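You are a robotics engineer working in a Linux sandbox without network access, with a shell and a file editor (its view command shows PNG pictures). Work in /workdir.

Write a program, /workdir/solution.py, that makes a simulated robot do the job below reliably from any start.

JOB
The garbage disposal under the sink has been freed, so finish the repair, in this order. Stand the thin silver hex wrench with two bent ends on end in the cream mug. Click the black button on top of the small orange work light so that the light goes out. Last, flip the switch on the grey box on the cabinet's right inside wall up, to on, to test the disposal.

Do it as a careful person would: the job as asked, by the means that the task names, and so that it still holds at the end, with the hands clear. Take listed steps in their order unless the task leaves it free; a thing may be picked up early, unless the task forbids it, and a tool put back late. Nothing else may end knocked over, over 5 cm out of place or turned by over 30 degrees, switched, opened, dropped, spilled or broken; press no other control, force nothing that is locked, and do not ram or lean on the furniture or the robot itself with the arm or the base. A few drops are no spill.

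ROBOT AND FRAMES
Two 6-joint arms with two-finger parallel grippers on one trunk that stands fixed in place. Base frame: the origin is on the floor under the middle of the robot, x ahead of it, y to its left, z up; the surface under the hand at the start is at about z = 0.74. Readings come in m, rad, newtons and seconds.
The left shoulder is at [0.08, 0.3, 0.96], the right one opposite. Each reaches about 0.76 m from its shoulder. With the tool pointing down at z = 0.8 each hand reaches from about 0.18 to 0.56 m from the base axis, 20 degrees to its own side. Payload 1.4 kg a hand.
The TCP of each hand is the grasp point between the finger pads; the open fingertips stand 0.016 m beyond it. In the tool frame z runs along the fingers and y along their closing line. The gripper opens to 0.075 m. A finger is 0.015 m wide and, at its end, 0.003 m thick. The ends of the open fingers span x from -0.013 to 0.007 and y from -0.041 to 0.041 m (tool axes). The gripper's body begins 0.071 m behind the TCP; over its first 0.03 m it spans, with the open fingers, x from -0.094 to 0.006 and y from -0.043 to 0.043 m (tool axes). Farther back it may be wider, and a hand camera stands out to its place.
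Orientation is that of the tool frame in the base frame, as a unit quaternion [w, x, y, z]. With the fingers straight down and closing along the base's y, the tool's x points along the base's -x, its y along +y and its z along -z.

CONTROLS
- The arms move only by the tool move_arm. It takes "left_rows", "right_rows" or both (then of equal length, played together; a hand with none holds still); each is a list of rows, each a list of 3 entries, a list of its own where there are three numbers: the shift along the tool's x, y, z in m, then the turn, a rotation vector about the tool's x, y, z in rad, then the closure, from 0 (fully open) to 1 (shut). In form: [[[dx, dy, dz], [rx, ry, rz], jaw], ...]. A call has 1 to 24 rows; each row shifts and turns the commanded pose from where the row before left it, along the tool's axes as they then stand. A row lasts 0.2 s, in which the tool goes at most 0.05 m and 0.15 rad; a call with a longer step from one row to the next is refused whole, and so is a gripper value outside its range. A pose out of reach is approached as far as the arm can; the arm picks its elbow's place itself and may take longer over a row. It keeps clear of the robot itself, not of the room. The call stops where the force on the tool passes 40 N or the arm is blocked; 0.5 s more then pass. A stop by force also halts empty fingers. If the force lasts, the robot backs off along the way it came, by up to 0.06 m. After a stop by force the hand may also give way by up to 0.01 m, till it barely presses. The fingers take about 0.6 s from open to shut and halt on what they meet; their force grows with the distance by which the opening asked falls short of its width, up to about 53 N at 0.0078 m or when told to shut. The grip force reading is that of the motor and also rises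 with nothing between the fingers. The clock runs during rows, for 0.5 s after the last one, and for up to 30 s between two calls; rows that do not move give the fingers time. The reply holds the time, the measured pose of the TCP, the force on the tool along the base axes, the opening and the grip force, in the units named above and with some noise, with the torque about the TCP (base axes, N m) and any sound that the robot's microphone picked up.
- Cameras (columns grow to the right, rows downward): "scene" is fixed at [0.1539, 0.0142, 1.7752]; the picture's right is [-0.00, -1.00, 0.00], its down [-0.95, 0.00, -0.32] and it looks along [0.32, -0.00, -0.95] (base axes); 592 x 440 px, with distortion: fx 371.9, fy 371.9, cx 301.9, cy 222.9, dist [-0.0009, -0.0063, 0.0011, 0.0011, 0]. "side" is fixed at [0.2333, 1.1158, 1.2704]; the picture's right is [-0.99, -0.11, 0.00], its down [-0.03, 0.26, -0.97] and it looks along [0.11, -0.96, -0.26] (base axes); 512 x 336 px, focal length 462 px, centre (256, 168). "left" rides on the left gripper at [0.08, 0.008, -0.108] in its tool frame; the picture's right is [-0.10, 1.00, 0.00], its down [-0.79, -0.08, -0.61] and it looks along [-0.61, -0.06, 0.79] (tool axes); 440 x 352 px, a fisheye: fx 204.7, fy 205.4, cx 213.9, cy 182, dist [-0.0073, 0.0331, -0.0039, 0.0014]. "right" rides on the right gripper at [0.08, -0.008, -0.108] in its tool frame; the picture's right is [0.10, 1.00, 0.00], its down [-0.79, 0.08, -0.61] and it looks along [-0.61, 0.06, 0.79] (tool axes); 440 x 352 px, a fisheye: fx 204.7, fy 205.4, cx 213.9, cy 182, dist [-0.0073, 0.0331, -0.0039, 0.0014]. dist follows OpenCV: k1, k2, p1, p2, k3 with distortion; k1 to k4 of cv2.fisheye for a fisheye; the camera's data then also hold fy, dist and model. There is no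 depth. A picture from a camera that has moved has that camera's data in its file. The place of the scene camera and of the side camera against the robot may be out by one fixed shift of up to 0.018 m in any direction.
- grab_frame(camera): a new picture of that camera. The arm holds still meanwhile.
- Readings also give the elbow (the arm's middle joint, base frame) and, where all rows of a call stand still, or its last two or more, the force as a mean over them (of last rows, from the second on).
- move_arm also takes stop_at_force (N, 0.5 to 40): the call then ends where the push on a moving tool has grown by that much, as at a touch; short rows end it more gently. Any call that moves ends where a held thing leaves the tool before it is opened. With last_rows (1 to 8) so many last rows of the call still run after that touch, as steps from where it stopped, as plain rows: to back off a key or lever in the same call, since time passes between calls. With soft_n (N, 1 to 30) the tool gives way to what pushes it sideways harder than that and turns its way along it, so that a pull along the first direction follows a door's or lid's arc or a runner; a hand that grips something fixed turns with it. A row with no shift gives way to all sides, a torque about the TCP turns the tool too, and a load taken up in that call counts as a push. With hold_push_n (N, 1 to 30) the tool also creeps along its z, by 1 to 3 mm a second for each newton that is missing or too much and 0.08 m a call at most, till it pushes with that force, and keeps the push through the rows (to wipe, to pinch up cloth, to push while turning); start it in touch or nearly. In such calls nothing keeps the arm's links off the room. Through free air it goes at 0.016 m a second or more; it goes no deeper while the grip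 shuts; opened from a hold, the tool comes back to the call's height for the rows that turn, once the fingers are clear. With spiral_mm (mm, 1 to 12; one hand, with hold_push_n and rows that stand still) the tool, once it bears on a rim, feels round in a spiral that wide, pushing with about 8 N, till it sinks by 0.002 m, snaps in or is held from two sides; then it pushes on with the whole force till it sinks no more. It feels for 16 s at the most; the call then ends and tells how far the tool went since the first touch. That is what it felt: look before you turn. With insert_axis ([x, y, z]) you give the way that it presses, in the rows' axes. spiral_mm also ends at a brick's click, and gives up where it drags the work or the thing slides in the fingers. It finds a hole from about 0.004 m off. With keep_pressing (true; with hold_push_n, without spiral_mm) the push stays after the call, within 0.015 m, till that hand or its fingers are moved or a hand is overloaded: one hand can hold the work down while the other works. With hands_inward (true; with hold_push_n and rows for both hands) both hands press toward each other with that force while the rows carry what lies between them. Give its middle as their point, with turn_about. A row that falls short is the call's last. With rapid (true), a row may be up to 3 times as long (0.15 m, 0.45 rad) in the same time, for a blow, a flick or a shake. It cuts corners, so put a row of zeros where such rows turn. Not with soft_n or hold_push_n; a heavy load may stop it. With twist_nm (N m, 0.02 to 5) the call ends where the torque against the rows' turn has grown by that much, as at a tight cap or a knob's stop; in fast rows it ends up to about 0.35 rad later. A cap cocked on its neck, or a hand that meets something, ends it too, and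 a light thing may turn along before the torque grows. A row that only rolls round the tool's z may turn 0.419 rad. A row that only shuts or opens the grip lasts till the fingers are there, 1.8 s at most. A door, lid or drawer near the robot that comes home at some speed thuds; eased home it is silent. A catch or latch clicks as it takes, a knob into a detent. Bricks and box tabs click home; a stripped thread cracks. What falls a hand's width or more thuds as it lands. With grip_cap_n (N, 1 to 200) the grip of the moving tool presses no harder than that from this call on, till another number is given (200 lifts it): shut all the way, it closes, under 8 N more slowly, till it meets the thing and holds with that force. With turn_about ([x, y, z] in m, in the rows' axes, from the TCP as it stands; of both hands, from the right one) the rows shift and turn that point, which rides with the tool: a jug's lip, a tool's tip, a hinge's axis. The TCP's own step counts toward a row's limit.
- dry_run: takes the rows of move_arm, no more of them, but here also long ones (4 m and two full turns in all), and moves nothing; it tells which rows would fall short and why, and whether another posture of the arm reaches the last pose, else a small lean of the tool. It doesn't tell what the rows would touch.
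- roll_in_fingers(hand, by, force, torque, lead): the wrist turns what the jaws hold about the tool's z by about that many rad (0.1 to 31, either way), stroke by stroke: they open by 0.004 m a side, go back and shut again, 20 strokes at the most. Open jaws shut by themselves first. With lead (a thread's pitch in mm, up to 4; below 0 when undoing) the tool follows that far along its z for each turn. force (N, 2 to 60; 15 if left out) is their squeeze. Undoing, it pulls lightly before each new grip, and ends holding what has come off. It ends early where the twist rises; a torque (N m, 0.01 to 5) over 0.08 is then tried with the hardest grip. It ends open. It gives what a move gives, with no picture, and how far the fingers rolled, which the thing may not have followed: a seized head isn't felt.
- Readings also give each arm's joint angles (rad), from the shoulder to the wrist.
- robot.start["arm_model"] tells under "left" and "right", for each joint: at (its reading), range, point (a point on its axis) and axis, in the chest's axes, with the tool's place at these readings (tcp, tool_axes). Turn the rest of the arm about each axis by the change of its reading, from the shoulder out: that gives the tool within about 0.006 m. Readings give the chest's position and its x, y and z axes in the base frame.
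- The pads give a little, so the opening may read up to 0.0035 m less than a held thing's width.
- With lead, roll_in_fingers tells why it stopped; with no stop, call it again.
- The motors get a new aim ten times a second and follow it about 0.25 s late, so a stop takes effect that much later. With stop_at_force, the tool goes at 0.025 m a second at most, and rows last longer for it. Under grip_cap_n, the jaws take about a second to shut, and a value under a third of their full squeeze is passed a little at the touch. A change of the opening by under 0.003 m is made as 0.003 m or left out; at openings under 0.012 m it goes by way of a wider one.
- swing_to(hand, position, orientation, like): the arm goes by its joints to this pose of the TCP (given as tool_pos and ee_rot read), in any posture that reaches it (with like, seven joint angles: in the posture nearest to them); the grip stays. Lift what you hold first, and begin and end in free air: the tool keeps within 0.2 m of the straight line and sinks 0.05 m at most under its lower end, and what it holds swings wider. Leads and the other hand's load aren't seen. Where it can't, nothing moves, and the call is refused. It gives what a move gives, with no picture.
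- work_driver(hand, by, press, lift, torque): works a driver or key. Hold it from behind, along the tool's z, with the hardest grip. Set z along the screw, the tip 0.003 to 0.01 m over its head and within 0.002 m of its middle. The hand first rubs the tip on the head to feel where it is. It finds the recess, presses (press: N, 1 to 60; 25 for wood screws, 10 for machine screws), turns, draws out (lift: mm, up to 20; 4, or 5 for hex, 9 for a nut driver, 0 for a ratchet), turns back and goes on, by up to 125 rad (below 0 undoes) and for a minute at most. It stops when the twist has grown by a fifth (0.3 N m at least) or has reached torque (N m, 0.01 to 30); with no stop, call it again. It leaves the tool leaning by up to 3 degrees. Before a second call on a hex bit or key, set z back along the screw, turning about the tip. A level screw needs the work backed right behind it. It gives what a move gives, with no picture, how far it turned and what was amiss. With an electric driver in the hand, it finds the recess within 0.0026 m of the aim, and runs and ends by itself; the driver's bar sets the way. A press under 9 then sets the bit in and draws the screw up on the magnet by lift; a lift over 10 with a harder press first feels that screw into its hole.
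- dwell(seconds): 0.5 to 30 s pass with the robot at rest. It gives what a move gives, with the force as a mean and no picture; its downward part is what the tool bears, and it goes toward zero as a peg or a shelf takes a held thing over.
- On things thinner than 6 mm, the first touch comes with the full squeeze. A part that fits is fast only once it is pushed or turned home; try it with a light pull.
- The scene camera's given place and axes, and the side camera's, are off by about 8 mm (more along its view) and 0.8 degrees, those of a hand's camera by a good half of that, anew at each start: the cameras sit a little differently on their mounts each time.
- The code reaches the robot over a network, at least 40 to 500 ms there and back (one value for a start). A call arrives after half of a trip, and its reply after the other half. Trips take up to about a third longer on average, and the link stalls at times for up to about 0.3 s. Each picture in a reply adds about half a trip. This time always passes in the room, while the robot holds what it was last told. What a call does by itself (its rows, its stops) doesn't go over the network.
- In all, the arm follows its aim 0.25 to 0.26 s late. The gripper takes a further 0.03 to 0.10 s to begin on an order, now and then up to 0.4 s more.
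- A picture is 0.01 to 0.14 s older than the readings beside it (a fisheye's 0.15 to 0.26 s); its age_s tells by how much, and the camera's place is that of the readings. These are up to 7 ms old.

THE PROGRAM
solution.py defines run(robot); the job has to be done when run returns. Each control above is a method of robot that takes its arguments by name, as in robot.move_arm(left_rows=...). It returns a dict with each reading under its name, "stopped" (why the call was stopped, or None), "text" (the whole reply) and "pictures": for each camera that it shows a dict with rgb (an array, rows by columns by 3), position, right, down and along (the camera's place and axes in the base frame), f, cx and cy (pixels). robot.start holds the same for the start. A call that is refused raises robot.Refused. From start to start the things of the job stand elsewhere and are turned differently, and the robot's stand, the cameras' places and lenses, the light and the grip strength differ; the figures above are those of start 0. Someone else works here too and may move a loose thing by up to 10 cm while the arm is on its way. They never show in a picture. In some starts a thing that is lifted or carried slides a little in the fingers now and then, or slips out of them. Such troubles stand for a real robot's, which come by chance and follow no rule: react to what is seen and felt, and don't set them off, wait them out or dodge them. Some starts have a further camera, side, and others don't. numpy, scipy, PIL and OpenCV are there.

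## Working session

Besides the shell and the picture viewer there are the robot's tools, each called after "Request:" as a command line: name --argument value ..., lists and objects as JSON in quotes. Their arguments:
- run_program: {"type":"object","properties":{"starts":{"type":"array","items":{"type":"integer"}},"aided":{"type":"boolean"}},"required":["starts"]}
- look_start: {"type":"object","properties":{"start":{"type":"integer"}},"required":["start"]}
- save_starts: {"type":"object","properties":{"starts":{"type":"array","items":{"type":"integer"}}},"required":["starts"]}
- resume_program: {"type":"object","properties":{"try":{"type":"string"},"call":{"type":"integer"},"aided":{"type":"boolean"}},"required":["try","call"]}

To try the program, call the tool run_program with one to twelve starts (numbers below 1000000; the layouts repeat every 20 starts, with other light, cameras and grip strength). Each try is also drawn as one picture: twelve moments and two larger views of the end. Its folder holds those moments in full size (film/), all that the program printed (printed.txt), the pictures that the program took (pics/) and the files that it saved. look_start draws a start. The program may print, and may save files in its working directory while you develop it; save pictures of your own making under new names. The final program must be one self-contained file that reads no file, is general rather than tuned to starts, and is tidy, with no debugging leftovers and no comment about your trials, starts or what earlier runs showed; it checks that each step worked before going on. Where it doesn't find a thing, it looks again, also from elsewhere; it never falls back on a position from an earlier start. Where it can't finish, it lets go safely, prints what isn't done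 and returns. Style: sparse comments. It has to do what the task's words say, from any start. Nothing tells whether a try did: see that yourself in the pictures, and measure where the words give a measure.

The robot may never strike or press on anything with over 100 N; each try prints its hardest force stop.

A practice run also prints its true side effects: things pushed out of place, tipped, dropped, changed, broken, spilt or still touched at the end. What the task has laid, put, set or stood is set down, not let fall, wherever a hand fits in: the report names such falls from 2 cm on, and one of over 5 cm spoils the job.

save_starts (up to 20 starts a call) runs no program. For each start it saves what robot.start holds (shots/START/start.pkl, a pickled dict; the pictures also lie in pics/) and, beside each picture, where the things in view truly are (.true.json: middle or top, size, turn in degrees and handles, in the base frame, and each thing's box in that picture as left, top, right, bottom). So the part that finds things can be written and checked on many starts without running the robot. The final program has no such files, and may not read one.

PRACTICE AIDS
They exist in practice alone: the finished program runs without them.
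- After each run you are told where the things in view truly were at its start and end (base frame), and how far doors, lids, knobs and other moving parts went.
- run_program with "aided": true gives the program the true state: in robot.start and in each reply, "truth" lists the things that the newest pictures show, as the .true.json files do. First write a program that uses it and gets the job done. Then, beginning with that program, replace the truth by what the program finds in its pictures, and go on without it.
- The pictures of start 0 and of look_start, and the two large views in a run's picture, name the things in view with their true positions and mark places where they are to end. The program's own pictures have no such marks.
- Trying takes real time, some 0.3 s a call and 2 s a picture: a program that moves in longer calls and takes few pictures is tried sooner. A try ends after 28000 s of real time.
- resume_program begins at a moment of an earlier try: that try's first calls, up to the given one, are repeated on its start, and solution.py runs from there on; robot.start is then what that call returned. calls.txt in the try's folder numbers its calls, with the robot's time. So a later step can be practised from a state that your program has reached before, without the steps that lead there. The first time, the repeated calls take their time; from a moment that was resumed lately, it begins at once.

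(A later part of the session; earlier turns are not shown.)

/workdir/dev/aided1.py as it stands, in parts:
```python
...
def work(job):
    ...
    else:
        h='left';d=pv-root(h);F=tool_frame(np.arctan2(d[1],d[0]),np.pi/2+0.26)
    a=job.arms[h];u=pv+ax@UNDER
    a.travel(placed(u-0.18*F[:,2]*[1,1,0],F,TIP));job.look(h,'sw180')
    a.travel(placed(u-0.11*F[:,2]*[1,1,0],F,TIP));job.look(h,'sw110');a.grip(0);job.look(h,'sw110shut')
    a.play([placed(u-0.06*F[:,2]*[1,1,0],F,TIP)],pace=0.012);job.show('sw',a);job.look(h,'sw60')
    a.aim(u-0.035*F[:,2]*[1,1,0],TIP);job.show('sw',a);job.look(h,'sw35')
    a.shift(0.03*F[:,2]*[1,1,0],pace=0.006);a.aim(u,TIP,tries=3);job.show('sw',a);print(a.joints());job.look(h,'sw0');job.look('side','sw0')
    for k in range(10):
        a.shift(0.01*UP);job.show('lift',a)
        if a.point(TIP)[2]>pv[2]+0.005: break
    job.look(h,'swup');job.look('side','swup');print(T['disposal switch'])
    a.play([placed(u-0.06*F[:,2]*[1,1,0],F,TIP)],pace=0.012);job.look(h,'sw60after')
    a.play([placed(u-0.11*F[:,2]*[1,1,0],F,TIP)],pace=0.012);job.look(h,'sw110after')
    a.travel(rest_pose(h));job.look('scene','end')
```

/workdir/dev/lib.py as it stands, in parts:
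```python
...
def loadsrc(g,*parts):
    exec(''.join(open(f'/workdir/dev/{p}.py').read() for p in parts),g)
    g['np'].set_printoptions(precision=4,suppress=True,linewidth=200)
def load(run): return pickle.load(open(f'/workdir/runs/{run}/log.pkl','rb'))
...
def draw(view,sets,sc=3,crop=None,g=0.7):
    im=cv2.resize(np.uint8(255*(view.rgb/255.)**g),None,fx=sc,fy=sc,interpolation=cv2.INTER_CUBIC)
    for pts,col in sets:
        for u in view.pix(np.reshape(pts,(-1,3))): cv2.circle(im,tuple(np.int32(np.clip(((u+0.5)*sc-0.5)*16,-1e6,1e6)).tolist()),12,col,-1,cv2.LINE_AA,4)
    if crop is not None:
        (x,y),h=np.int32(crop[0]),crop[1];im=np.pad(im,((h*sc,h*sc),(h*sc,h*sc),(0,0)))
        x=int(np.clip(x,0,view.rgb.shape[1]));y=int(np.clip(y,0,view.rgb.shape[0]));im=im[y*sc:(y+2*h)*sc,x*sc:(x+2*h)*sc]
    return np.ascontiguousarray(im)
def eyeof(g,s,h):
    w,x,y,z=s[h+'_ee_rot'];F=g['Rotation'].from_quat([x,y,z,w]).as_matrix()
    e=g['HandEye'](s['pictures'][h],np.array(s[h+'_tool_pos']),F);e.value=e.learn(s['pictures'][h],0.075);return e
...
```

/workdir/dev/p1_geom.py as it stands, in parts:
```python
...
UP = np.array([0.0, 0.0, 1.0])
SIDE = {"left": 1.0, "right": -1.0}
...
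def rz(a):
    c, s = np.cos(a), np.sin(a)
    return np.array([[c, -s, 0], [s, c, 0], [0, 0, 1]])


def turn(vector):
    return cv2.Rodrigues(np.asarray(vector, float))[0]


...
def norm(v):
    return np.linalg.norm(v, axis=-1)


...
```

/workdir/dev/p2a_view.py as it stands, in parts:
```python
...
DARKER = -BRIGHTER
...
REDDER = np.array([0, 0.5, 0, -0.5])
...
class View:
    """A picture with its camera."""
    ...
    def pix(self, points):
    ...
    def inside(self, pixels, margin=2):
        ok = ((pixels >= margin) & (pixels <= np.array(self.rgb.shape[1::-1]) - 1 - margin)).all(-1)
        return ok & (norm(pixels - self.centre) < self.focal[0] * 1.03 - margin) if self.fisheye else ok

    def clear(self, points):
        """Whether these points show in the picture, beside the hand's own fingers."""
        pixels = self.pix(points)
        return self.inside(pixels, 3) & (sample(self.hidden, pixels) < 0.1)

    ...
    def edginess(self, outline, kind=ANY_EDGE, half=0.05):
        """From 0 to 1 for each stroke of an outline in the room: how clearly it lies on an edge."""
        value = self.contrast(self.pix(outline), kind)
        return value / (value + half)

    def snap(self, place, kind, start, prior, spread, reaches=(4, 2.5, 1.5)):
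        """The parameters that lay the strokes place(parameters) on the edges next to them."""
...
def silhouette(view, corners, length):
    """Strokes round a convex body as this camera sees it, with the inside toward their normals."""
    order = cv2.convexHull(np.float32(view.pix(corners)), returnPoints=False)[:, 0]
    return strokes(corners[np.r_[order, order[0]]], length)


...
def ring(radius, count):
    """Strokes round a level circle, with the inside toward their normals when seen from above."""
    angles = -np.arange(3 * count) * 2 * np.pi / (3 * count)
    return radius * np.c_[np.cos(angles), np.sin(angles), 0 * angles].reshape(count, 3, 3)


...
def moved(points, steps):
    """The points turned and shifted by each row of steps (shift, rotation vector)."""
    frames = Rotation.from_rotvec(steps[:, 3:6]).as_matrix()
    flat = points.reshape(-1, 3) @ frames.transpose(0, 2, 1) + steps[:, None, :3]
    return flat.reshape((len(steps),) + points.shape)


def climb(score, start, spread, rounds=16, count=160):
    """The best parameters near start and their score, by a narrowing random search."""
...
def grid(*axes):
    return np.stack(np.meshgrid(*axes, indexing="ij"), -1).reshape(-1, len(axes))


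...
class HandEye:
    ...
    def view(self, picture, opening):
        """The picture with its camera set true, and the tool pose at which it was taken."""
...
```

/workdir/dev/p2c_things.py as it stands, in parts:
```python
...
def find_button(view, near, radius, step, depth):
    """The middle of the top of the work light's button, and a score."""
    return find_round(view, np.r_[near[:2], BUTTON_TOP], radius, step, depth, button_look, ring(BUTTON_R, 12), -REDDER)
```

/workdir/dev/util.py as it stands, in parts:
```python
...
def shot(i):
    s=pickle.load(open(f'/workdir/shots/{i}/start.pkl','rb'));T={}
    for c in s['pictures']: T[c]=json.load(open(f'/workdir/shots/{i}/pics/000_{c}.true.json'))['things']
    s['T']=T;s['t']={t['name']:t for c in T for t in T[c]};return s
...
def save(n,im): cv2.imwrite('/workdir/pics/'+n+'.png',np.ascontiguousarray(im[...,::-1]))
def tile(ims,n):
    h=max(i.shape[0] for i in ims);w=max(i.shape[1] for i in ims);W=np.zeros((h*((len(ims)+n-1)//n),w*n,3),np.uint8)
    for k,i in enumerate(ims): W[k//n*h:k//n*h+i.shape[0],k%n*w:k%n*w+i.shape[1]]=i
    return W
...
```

View /workdir/pics/o0.png

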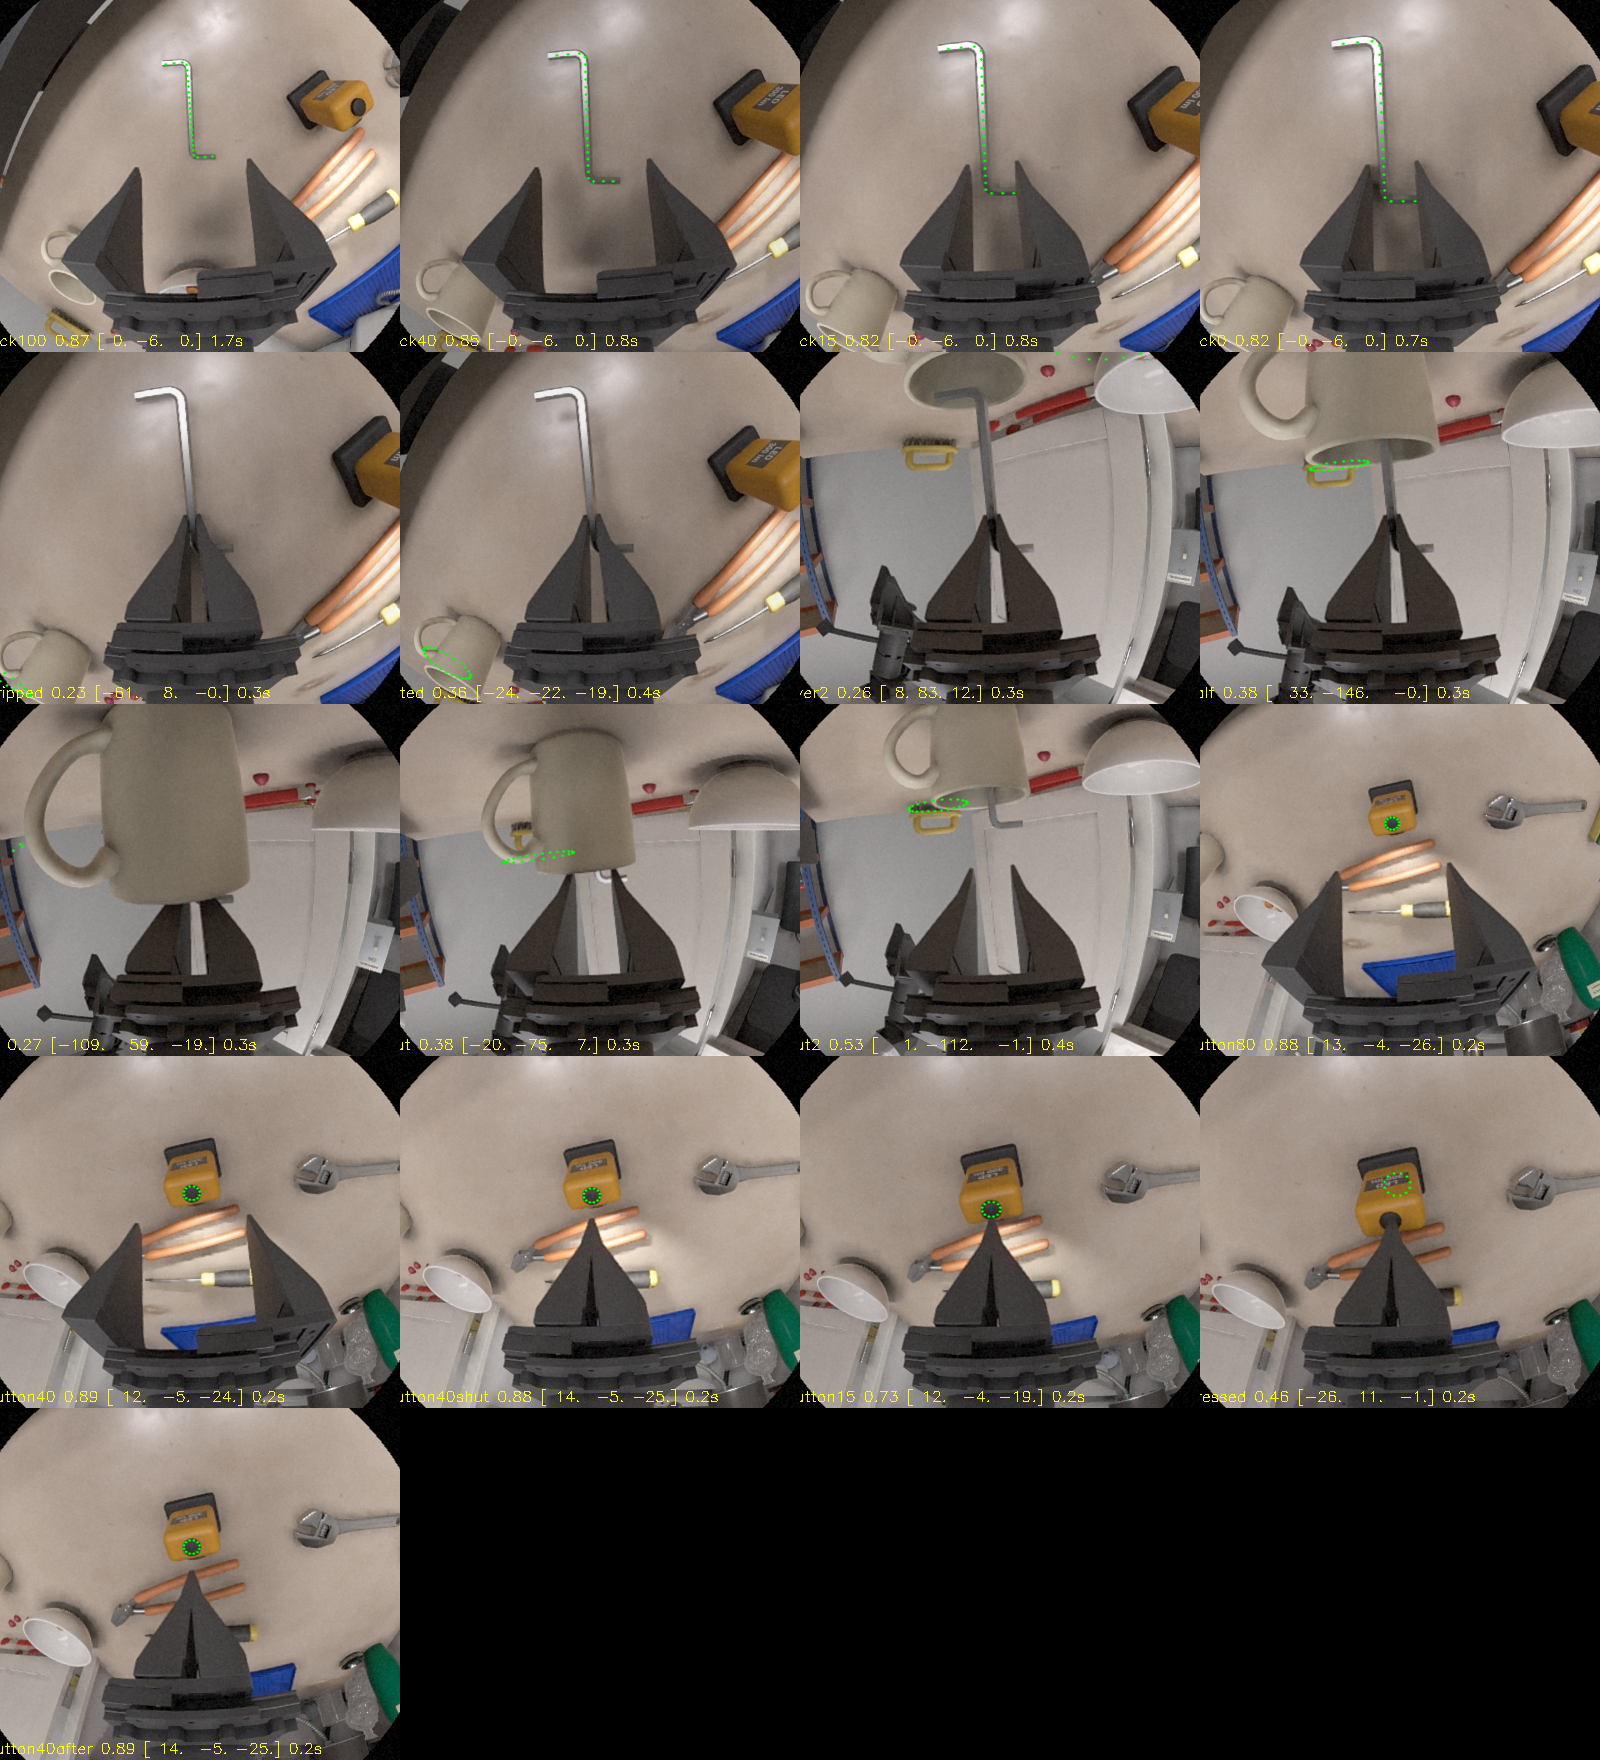

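View /workdir/pics/o13.png

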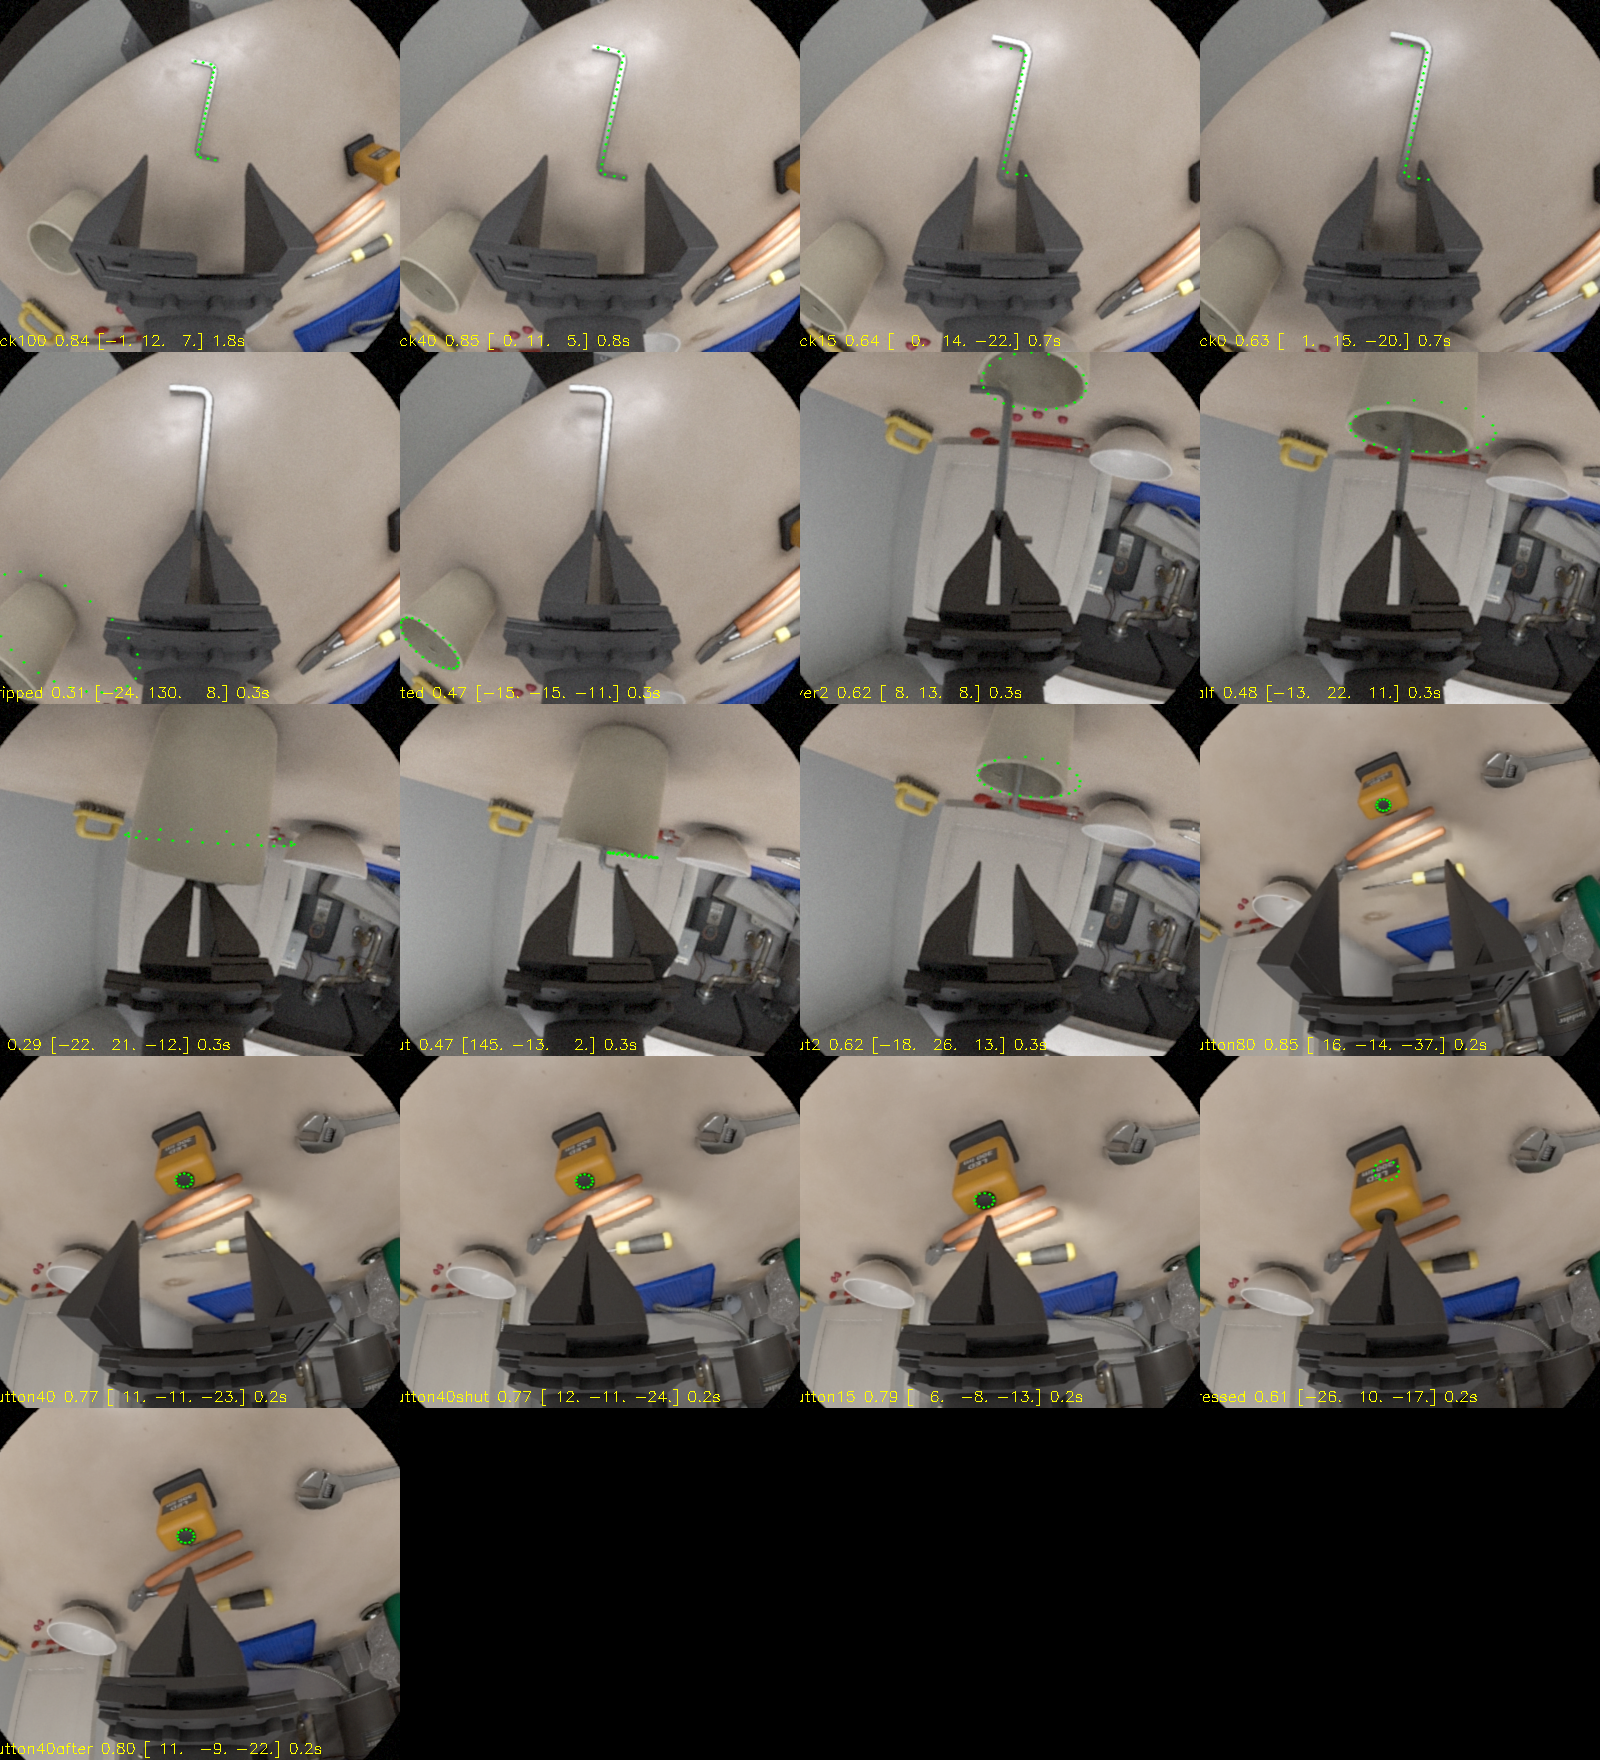

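```bash
cd /workdir/dev && export OMP_NUM_THREADS=1 OPENBLAS_NUM_THREADS=1 && cat > t_light.py <<'EOF'
from lib import *
loadsrc(globals(),'p1_geom','p2a_view','p2c_things')
D=[]
for n in (0,13):
    s=shot(n);eyes={h:eyeof(globals(),s,h) for h in SIDE}
    for e in load('005_start%d'%n):
        h,tag,T=e['cam'],e['tag'],e['T']
        if h in SIDE and re.match('button80|button40$|button15|pick100',tag) and (n,tag)!=(13,'pick100'):
            D.append((eyes[h].view(e['pic'],e['last'][h+'_opening']),np.array(T['work light button']['handles'][0]),np.radians(T['work light']['yaw'])))
for n in range(60):
    s=shot(n)
    for h in SIDE:
        b=np.array(s['t']['work light button']['handles'][0]);v=View(s['pictures'][h])
        if norm(b-v.p)<0.3 and v.inside(v.pix(np.array([b,b-0.08*UP])),45).all():
            v=eyeof(globals(),s,h).view(s['pictures'][h],0.075)
            if v.clear(b+ring(0.03,3).reshape(-1,3)).all(): D.append((v,b,np.radians(s['t']['work light']['yaw'])));print(n,h,end=';')
pickle.dump([(v.__dict__,b,y) for v,b,y in D],open('/tmp/light.pkl','wb'))
save('o',tile([draw(v,[],3,(v.pix(b-0.03*UP),55)) for v,b,y in D[:15]],5))
EOF
python t_light.py
```

```text
0 left;3 left;5 left;7 left;8 left;11 left;12 left;15 left;18 left;20 left;22 left;23 left;25 left;27 left;28 left;31 left;32 left;35 left;37 left;38 left;40 left;43 left;45 left;47 left;48 left;51 left;52 left;55 left;57 left;58 left;
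```

View /workdir/pics/o.png

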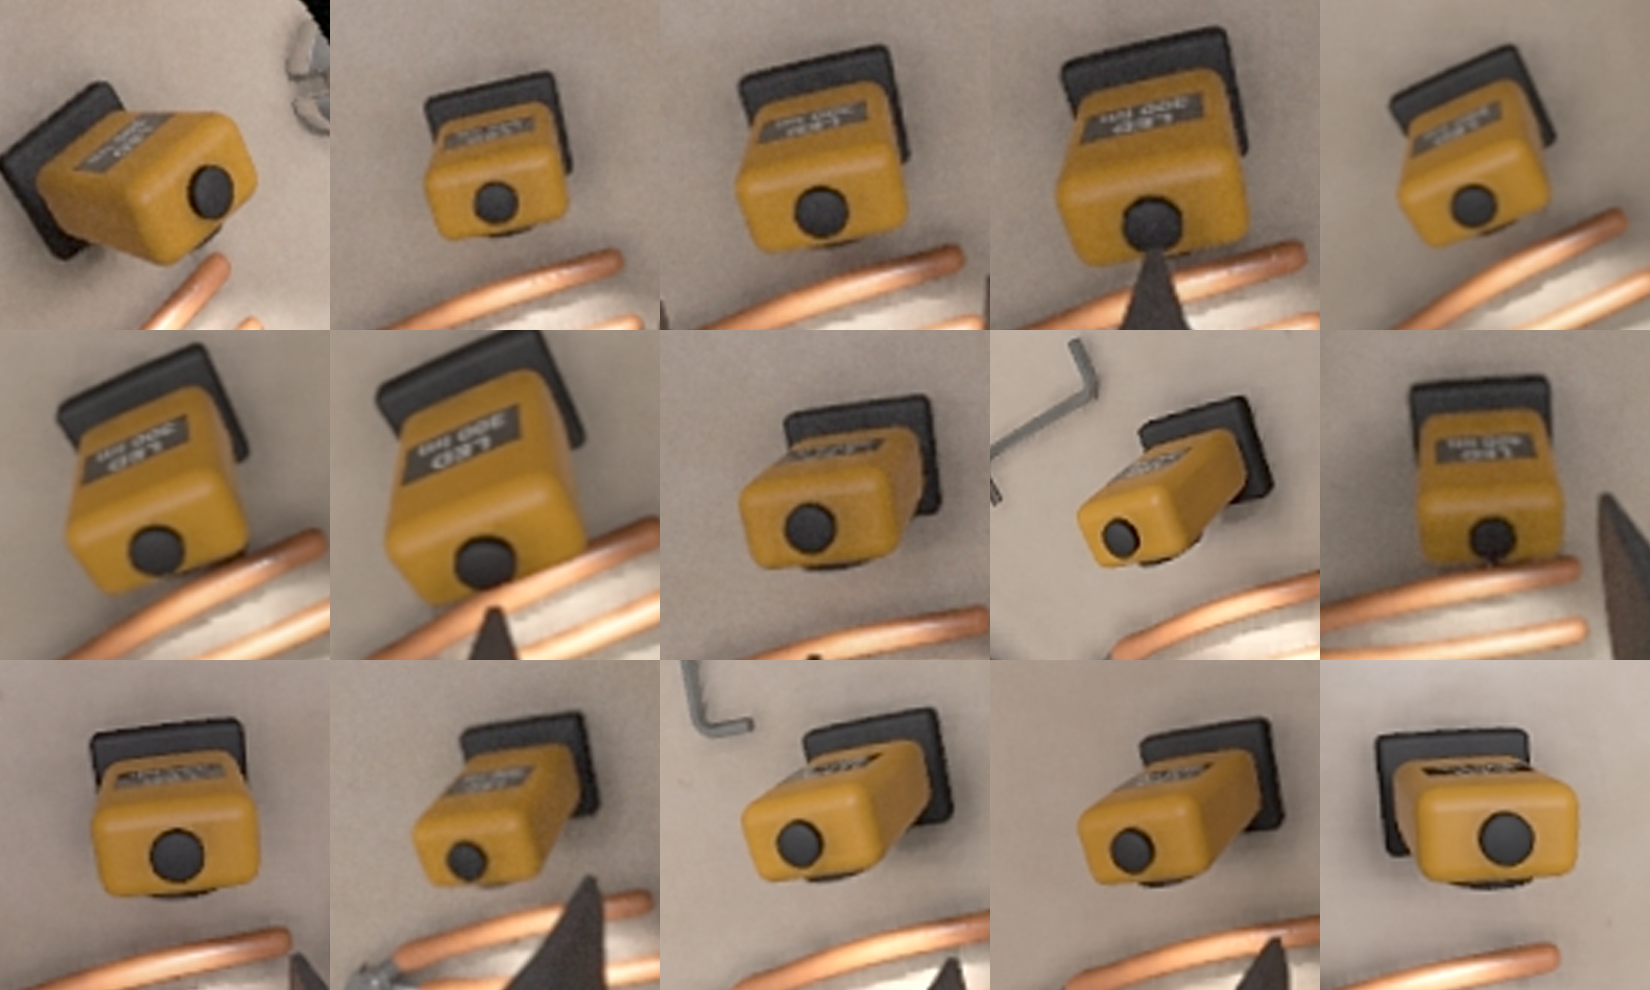

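```bash
cd /workdir/dev && export OMP_NUM_THREADS=1 OPENBLAS_NUM_THREADS=1 && cat > t_light2.py <<'EOF'
from lib import *
loadsrc(globals(),'p1_geom','p2a_view','p2c_things')
D=[]
for d,b,y in pickle.load(open('/tmp/light.pkl','rb')):
    v=View.__new__(View);v.__dict__=d;D.append((v,b,y))
def model(m):
    w,d,top,bot,c,br,bh,base=m
    body=np.vstack([grid([-w+i[0],w-i[0]],[-d+i[1],d-i[1]],[bot+i[2],top-i[2]]) for i in c*(1-np.eye(3))])
    return body,grid([-.03,.03],[-.025,.025],[-0.087,base]),np.vstack([ring(br,4).reshape(-1,3)+z*UP for z in(bh,top)])
def outline(v,p,ax,m):
    body,base,but=[x@ax.T+p for x in model(m)]
    hull=cv2.convexHull(np.float32(v.pix(body)));b=silhouette(v,base,0.01)
    b=b[[cv2.pointPolygonTest(hull,tuple(u),True)<-2 for u in v.pix(b[:,1])]]
    parts=[(silhouette(v,body,0.01),2*REDDER),(b,DARKER),(silhouette(v,but,0.01),-REDDER)]
    o=np.concatenate([x for x,_ in parts]);k=np.concatenate([np.tile(k,(len(x),1)) for x,k in parts]);ok=v.clear(o).all(1)
    return (o[ok]-p)@ax,k[ok]
m=np.array([0.025,0.015,-0.005,-0.08,0.003,0.007,0,-0.079]);P=[]
spread=np.array([.02,.02,.02,.05,.05,.1])
for v,b,y in D:
    p,_=find_button(v,b,0.04,0.003,0.002);o,k=outline(v,p,rz(y),m);sight=(p-v.p)/norm(p-v.p)
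    x,val=climb(lambda s:v.edginess(moved(o@rz(y).T,s)+p,k,0.1).mean(1),np.zeros(6),[.004,.004,.008,.04,.04,.08]);P.append((p+x[:3],turn(x[3:])@rz(y)))
for it in range(5):
    for j,(v,b,y) in enumerate(D):
        p,ax=P[j];o,k=outline(v,p,ax,m);x=v.snap(lambda x:o@(turn(x[3:])@ax).T+p+x[:3],k,np.zeros(6),0,spread,(3,1.5));P[j]=p+x[:3],turn(x[3:])@ax
    def sc(m): return np.mean([v.edginess(o@ax.T+p,k,0.2).mean() for (v,_,_),(p,ax) in zip(D,P) for o,k in[outline(v,p,ax,m)]])
    for i in range(8):
        ds=np.array([-.002,-.001,-.0004,0,.0004,.001,.002]);m[i]+=ds[np.argmax([sc(m+d*np.eye(8)[i]) for d in ds])]
    print(m,sc(m))
E=np.array([p-b for (v,b,y),(p,ax) in zip(D,P)])*1000;print(E[:7].round(1),E.mean(0),E.std(0))
save('o',tile([draw(v,[(outline(v,p,ax,m)[0]@ax.T+p,(0,255,0))],3,(v.pix(b-0.03*UP),55)) for (v,b,y),(p,ax) in list(zip(D,P))[:10]],5))
EOF
python t_light2.py
```

```text
[ 0.0254  0.015  -0.0046 -0.079   0.0034  0.0066 -0.001  -0.077 ] 0.5207695912498836
[ 0.0254  0.015  -0.0046 -0.079   0.0034  0.007  -0.0014 -0.075 ] 0.5253198881516513
[ 0.0254  0.015  -0.0046 -0.079   0.0034  0.007  -0.0014 -0.073 ] 0.5272306145220244
[ 0.0254  0.015  -0.0046 -0.079   0.0034  0.007  -0.0018 -0.071 ] 0.5303569222926707
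[ 0.0254  0.015  -0.0046 -0.079   0.0034  0.007  -0.0018 -0.0714] 0.5314494353913556
[[  8.7   2.4 -11.3]
 [  8.9  -2.8 -13.5]
 [  6.4  -3.5 -10.3]
 [  6.7  -2.9  -8.8]
 [  7.5  -9.8 -16.5]
 [  6.3  -7.  -11.1]
 [  7.   -7.2 -10.2]] [  6.4615  -8.6985 -17.3337] [ 4.6543 11.6147  8.5579]
```

View /workdir/pics/o.png

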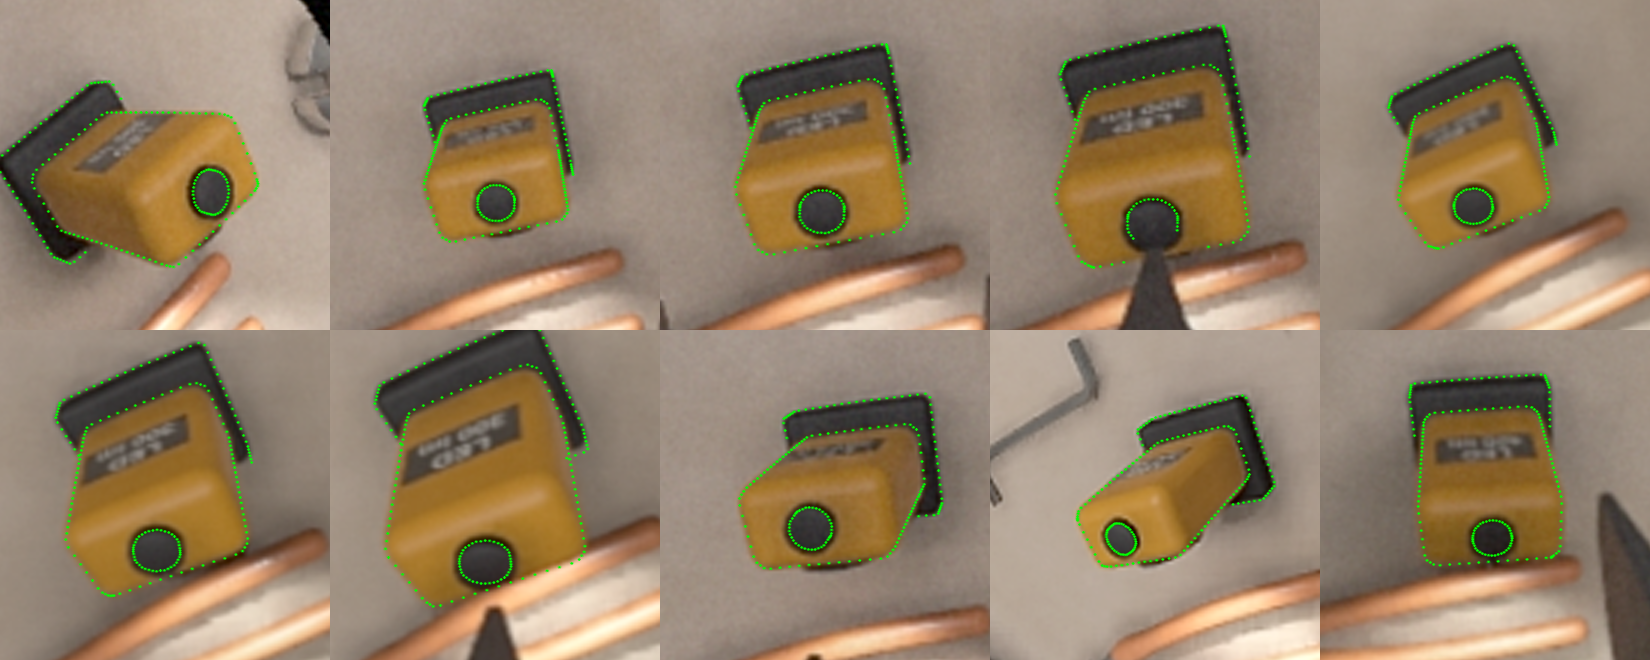

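```bash
cd /workdir/dev && export OMP_NUM_THREADS=1 OPENBLAS_NUM_THREADS=1 && python - <<'EOF'
s=open('t_light2.py').read()
s=s.replace("w,d,top,bot,c,br,bh,base=m","w,d,top,bot,c,br,bh,base,bw,bd=m").replace("grid([-.03,.03],[-.025,.025]","grid([-bw,bw],[-bd,bd]")
s=s.replace("m=np.array([0.025,0.015,-0.005,-0.08,0.003,0.007,0,-0.079])","m=np.array([0.0235,0.014,-0.005,-0.076,0.003,0.0066,0,-0.076,0.029,0.024])")
s=s.replace("range(8)","range(10)").replace("np.eye(8)","np.eye(10)").replace("range(5)","range(8)").replace("    print(m,sc(m))","    if it>5: print(m,sc(m))")
s=s.replace("k,np.zeros(6),0,spread,(3,1.5))","k,np.zeros(6),np.r_[0,0,b[2]+0.002-p[2],0,0,0],spread*([1,1,0.03,1,1,1] if it<7 else 1),(3,1.5))")
s=s.replace("E.mean(0),E.std(0))","E.mean(0),E.std(0),E[7:,2].round())")
open('t_light2.py','w').write(s)
EOF
python t_light2.py
```

```text
[ 0.0235  0.0144 -0.004  -0.0768  0.004   0.0062 -0.001  -0.0746  0.029   0.0236] 0.5318335783943665
[ 0.0235  0.0144 -0.004  -0.0768  0.004   0.0062 -0.001  -0.0742  0.029   0.0236] 0.5329171597330553
[[ 0.8 -6.1  0.4]
 [ 1.  -0.6  2.7]
 [-1.2 -1.4  2. ]
 [-0.9 -0.8  1.6]
 [-0.9 -5.1 -1.5]
 [-1.9 -2.7  0.1]
 [-1.  -3.2 -1.3]] [-1.1869 -1.825  -2.3406] [1.8093 3.3878 4.6646] [ -1.  -1.  -0.   4.  -4.  -2.  -4.   2. -17.   0.  -5.  -2.   1.   4.  -2.  -3.  -9.   2.  -3. -10.  -2.  -6.  -1.   2.  -4.  -6.  -6.  -1.   0. -16.]
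```

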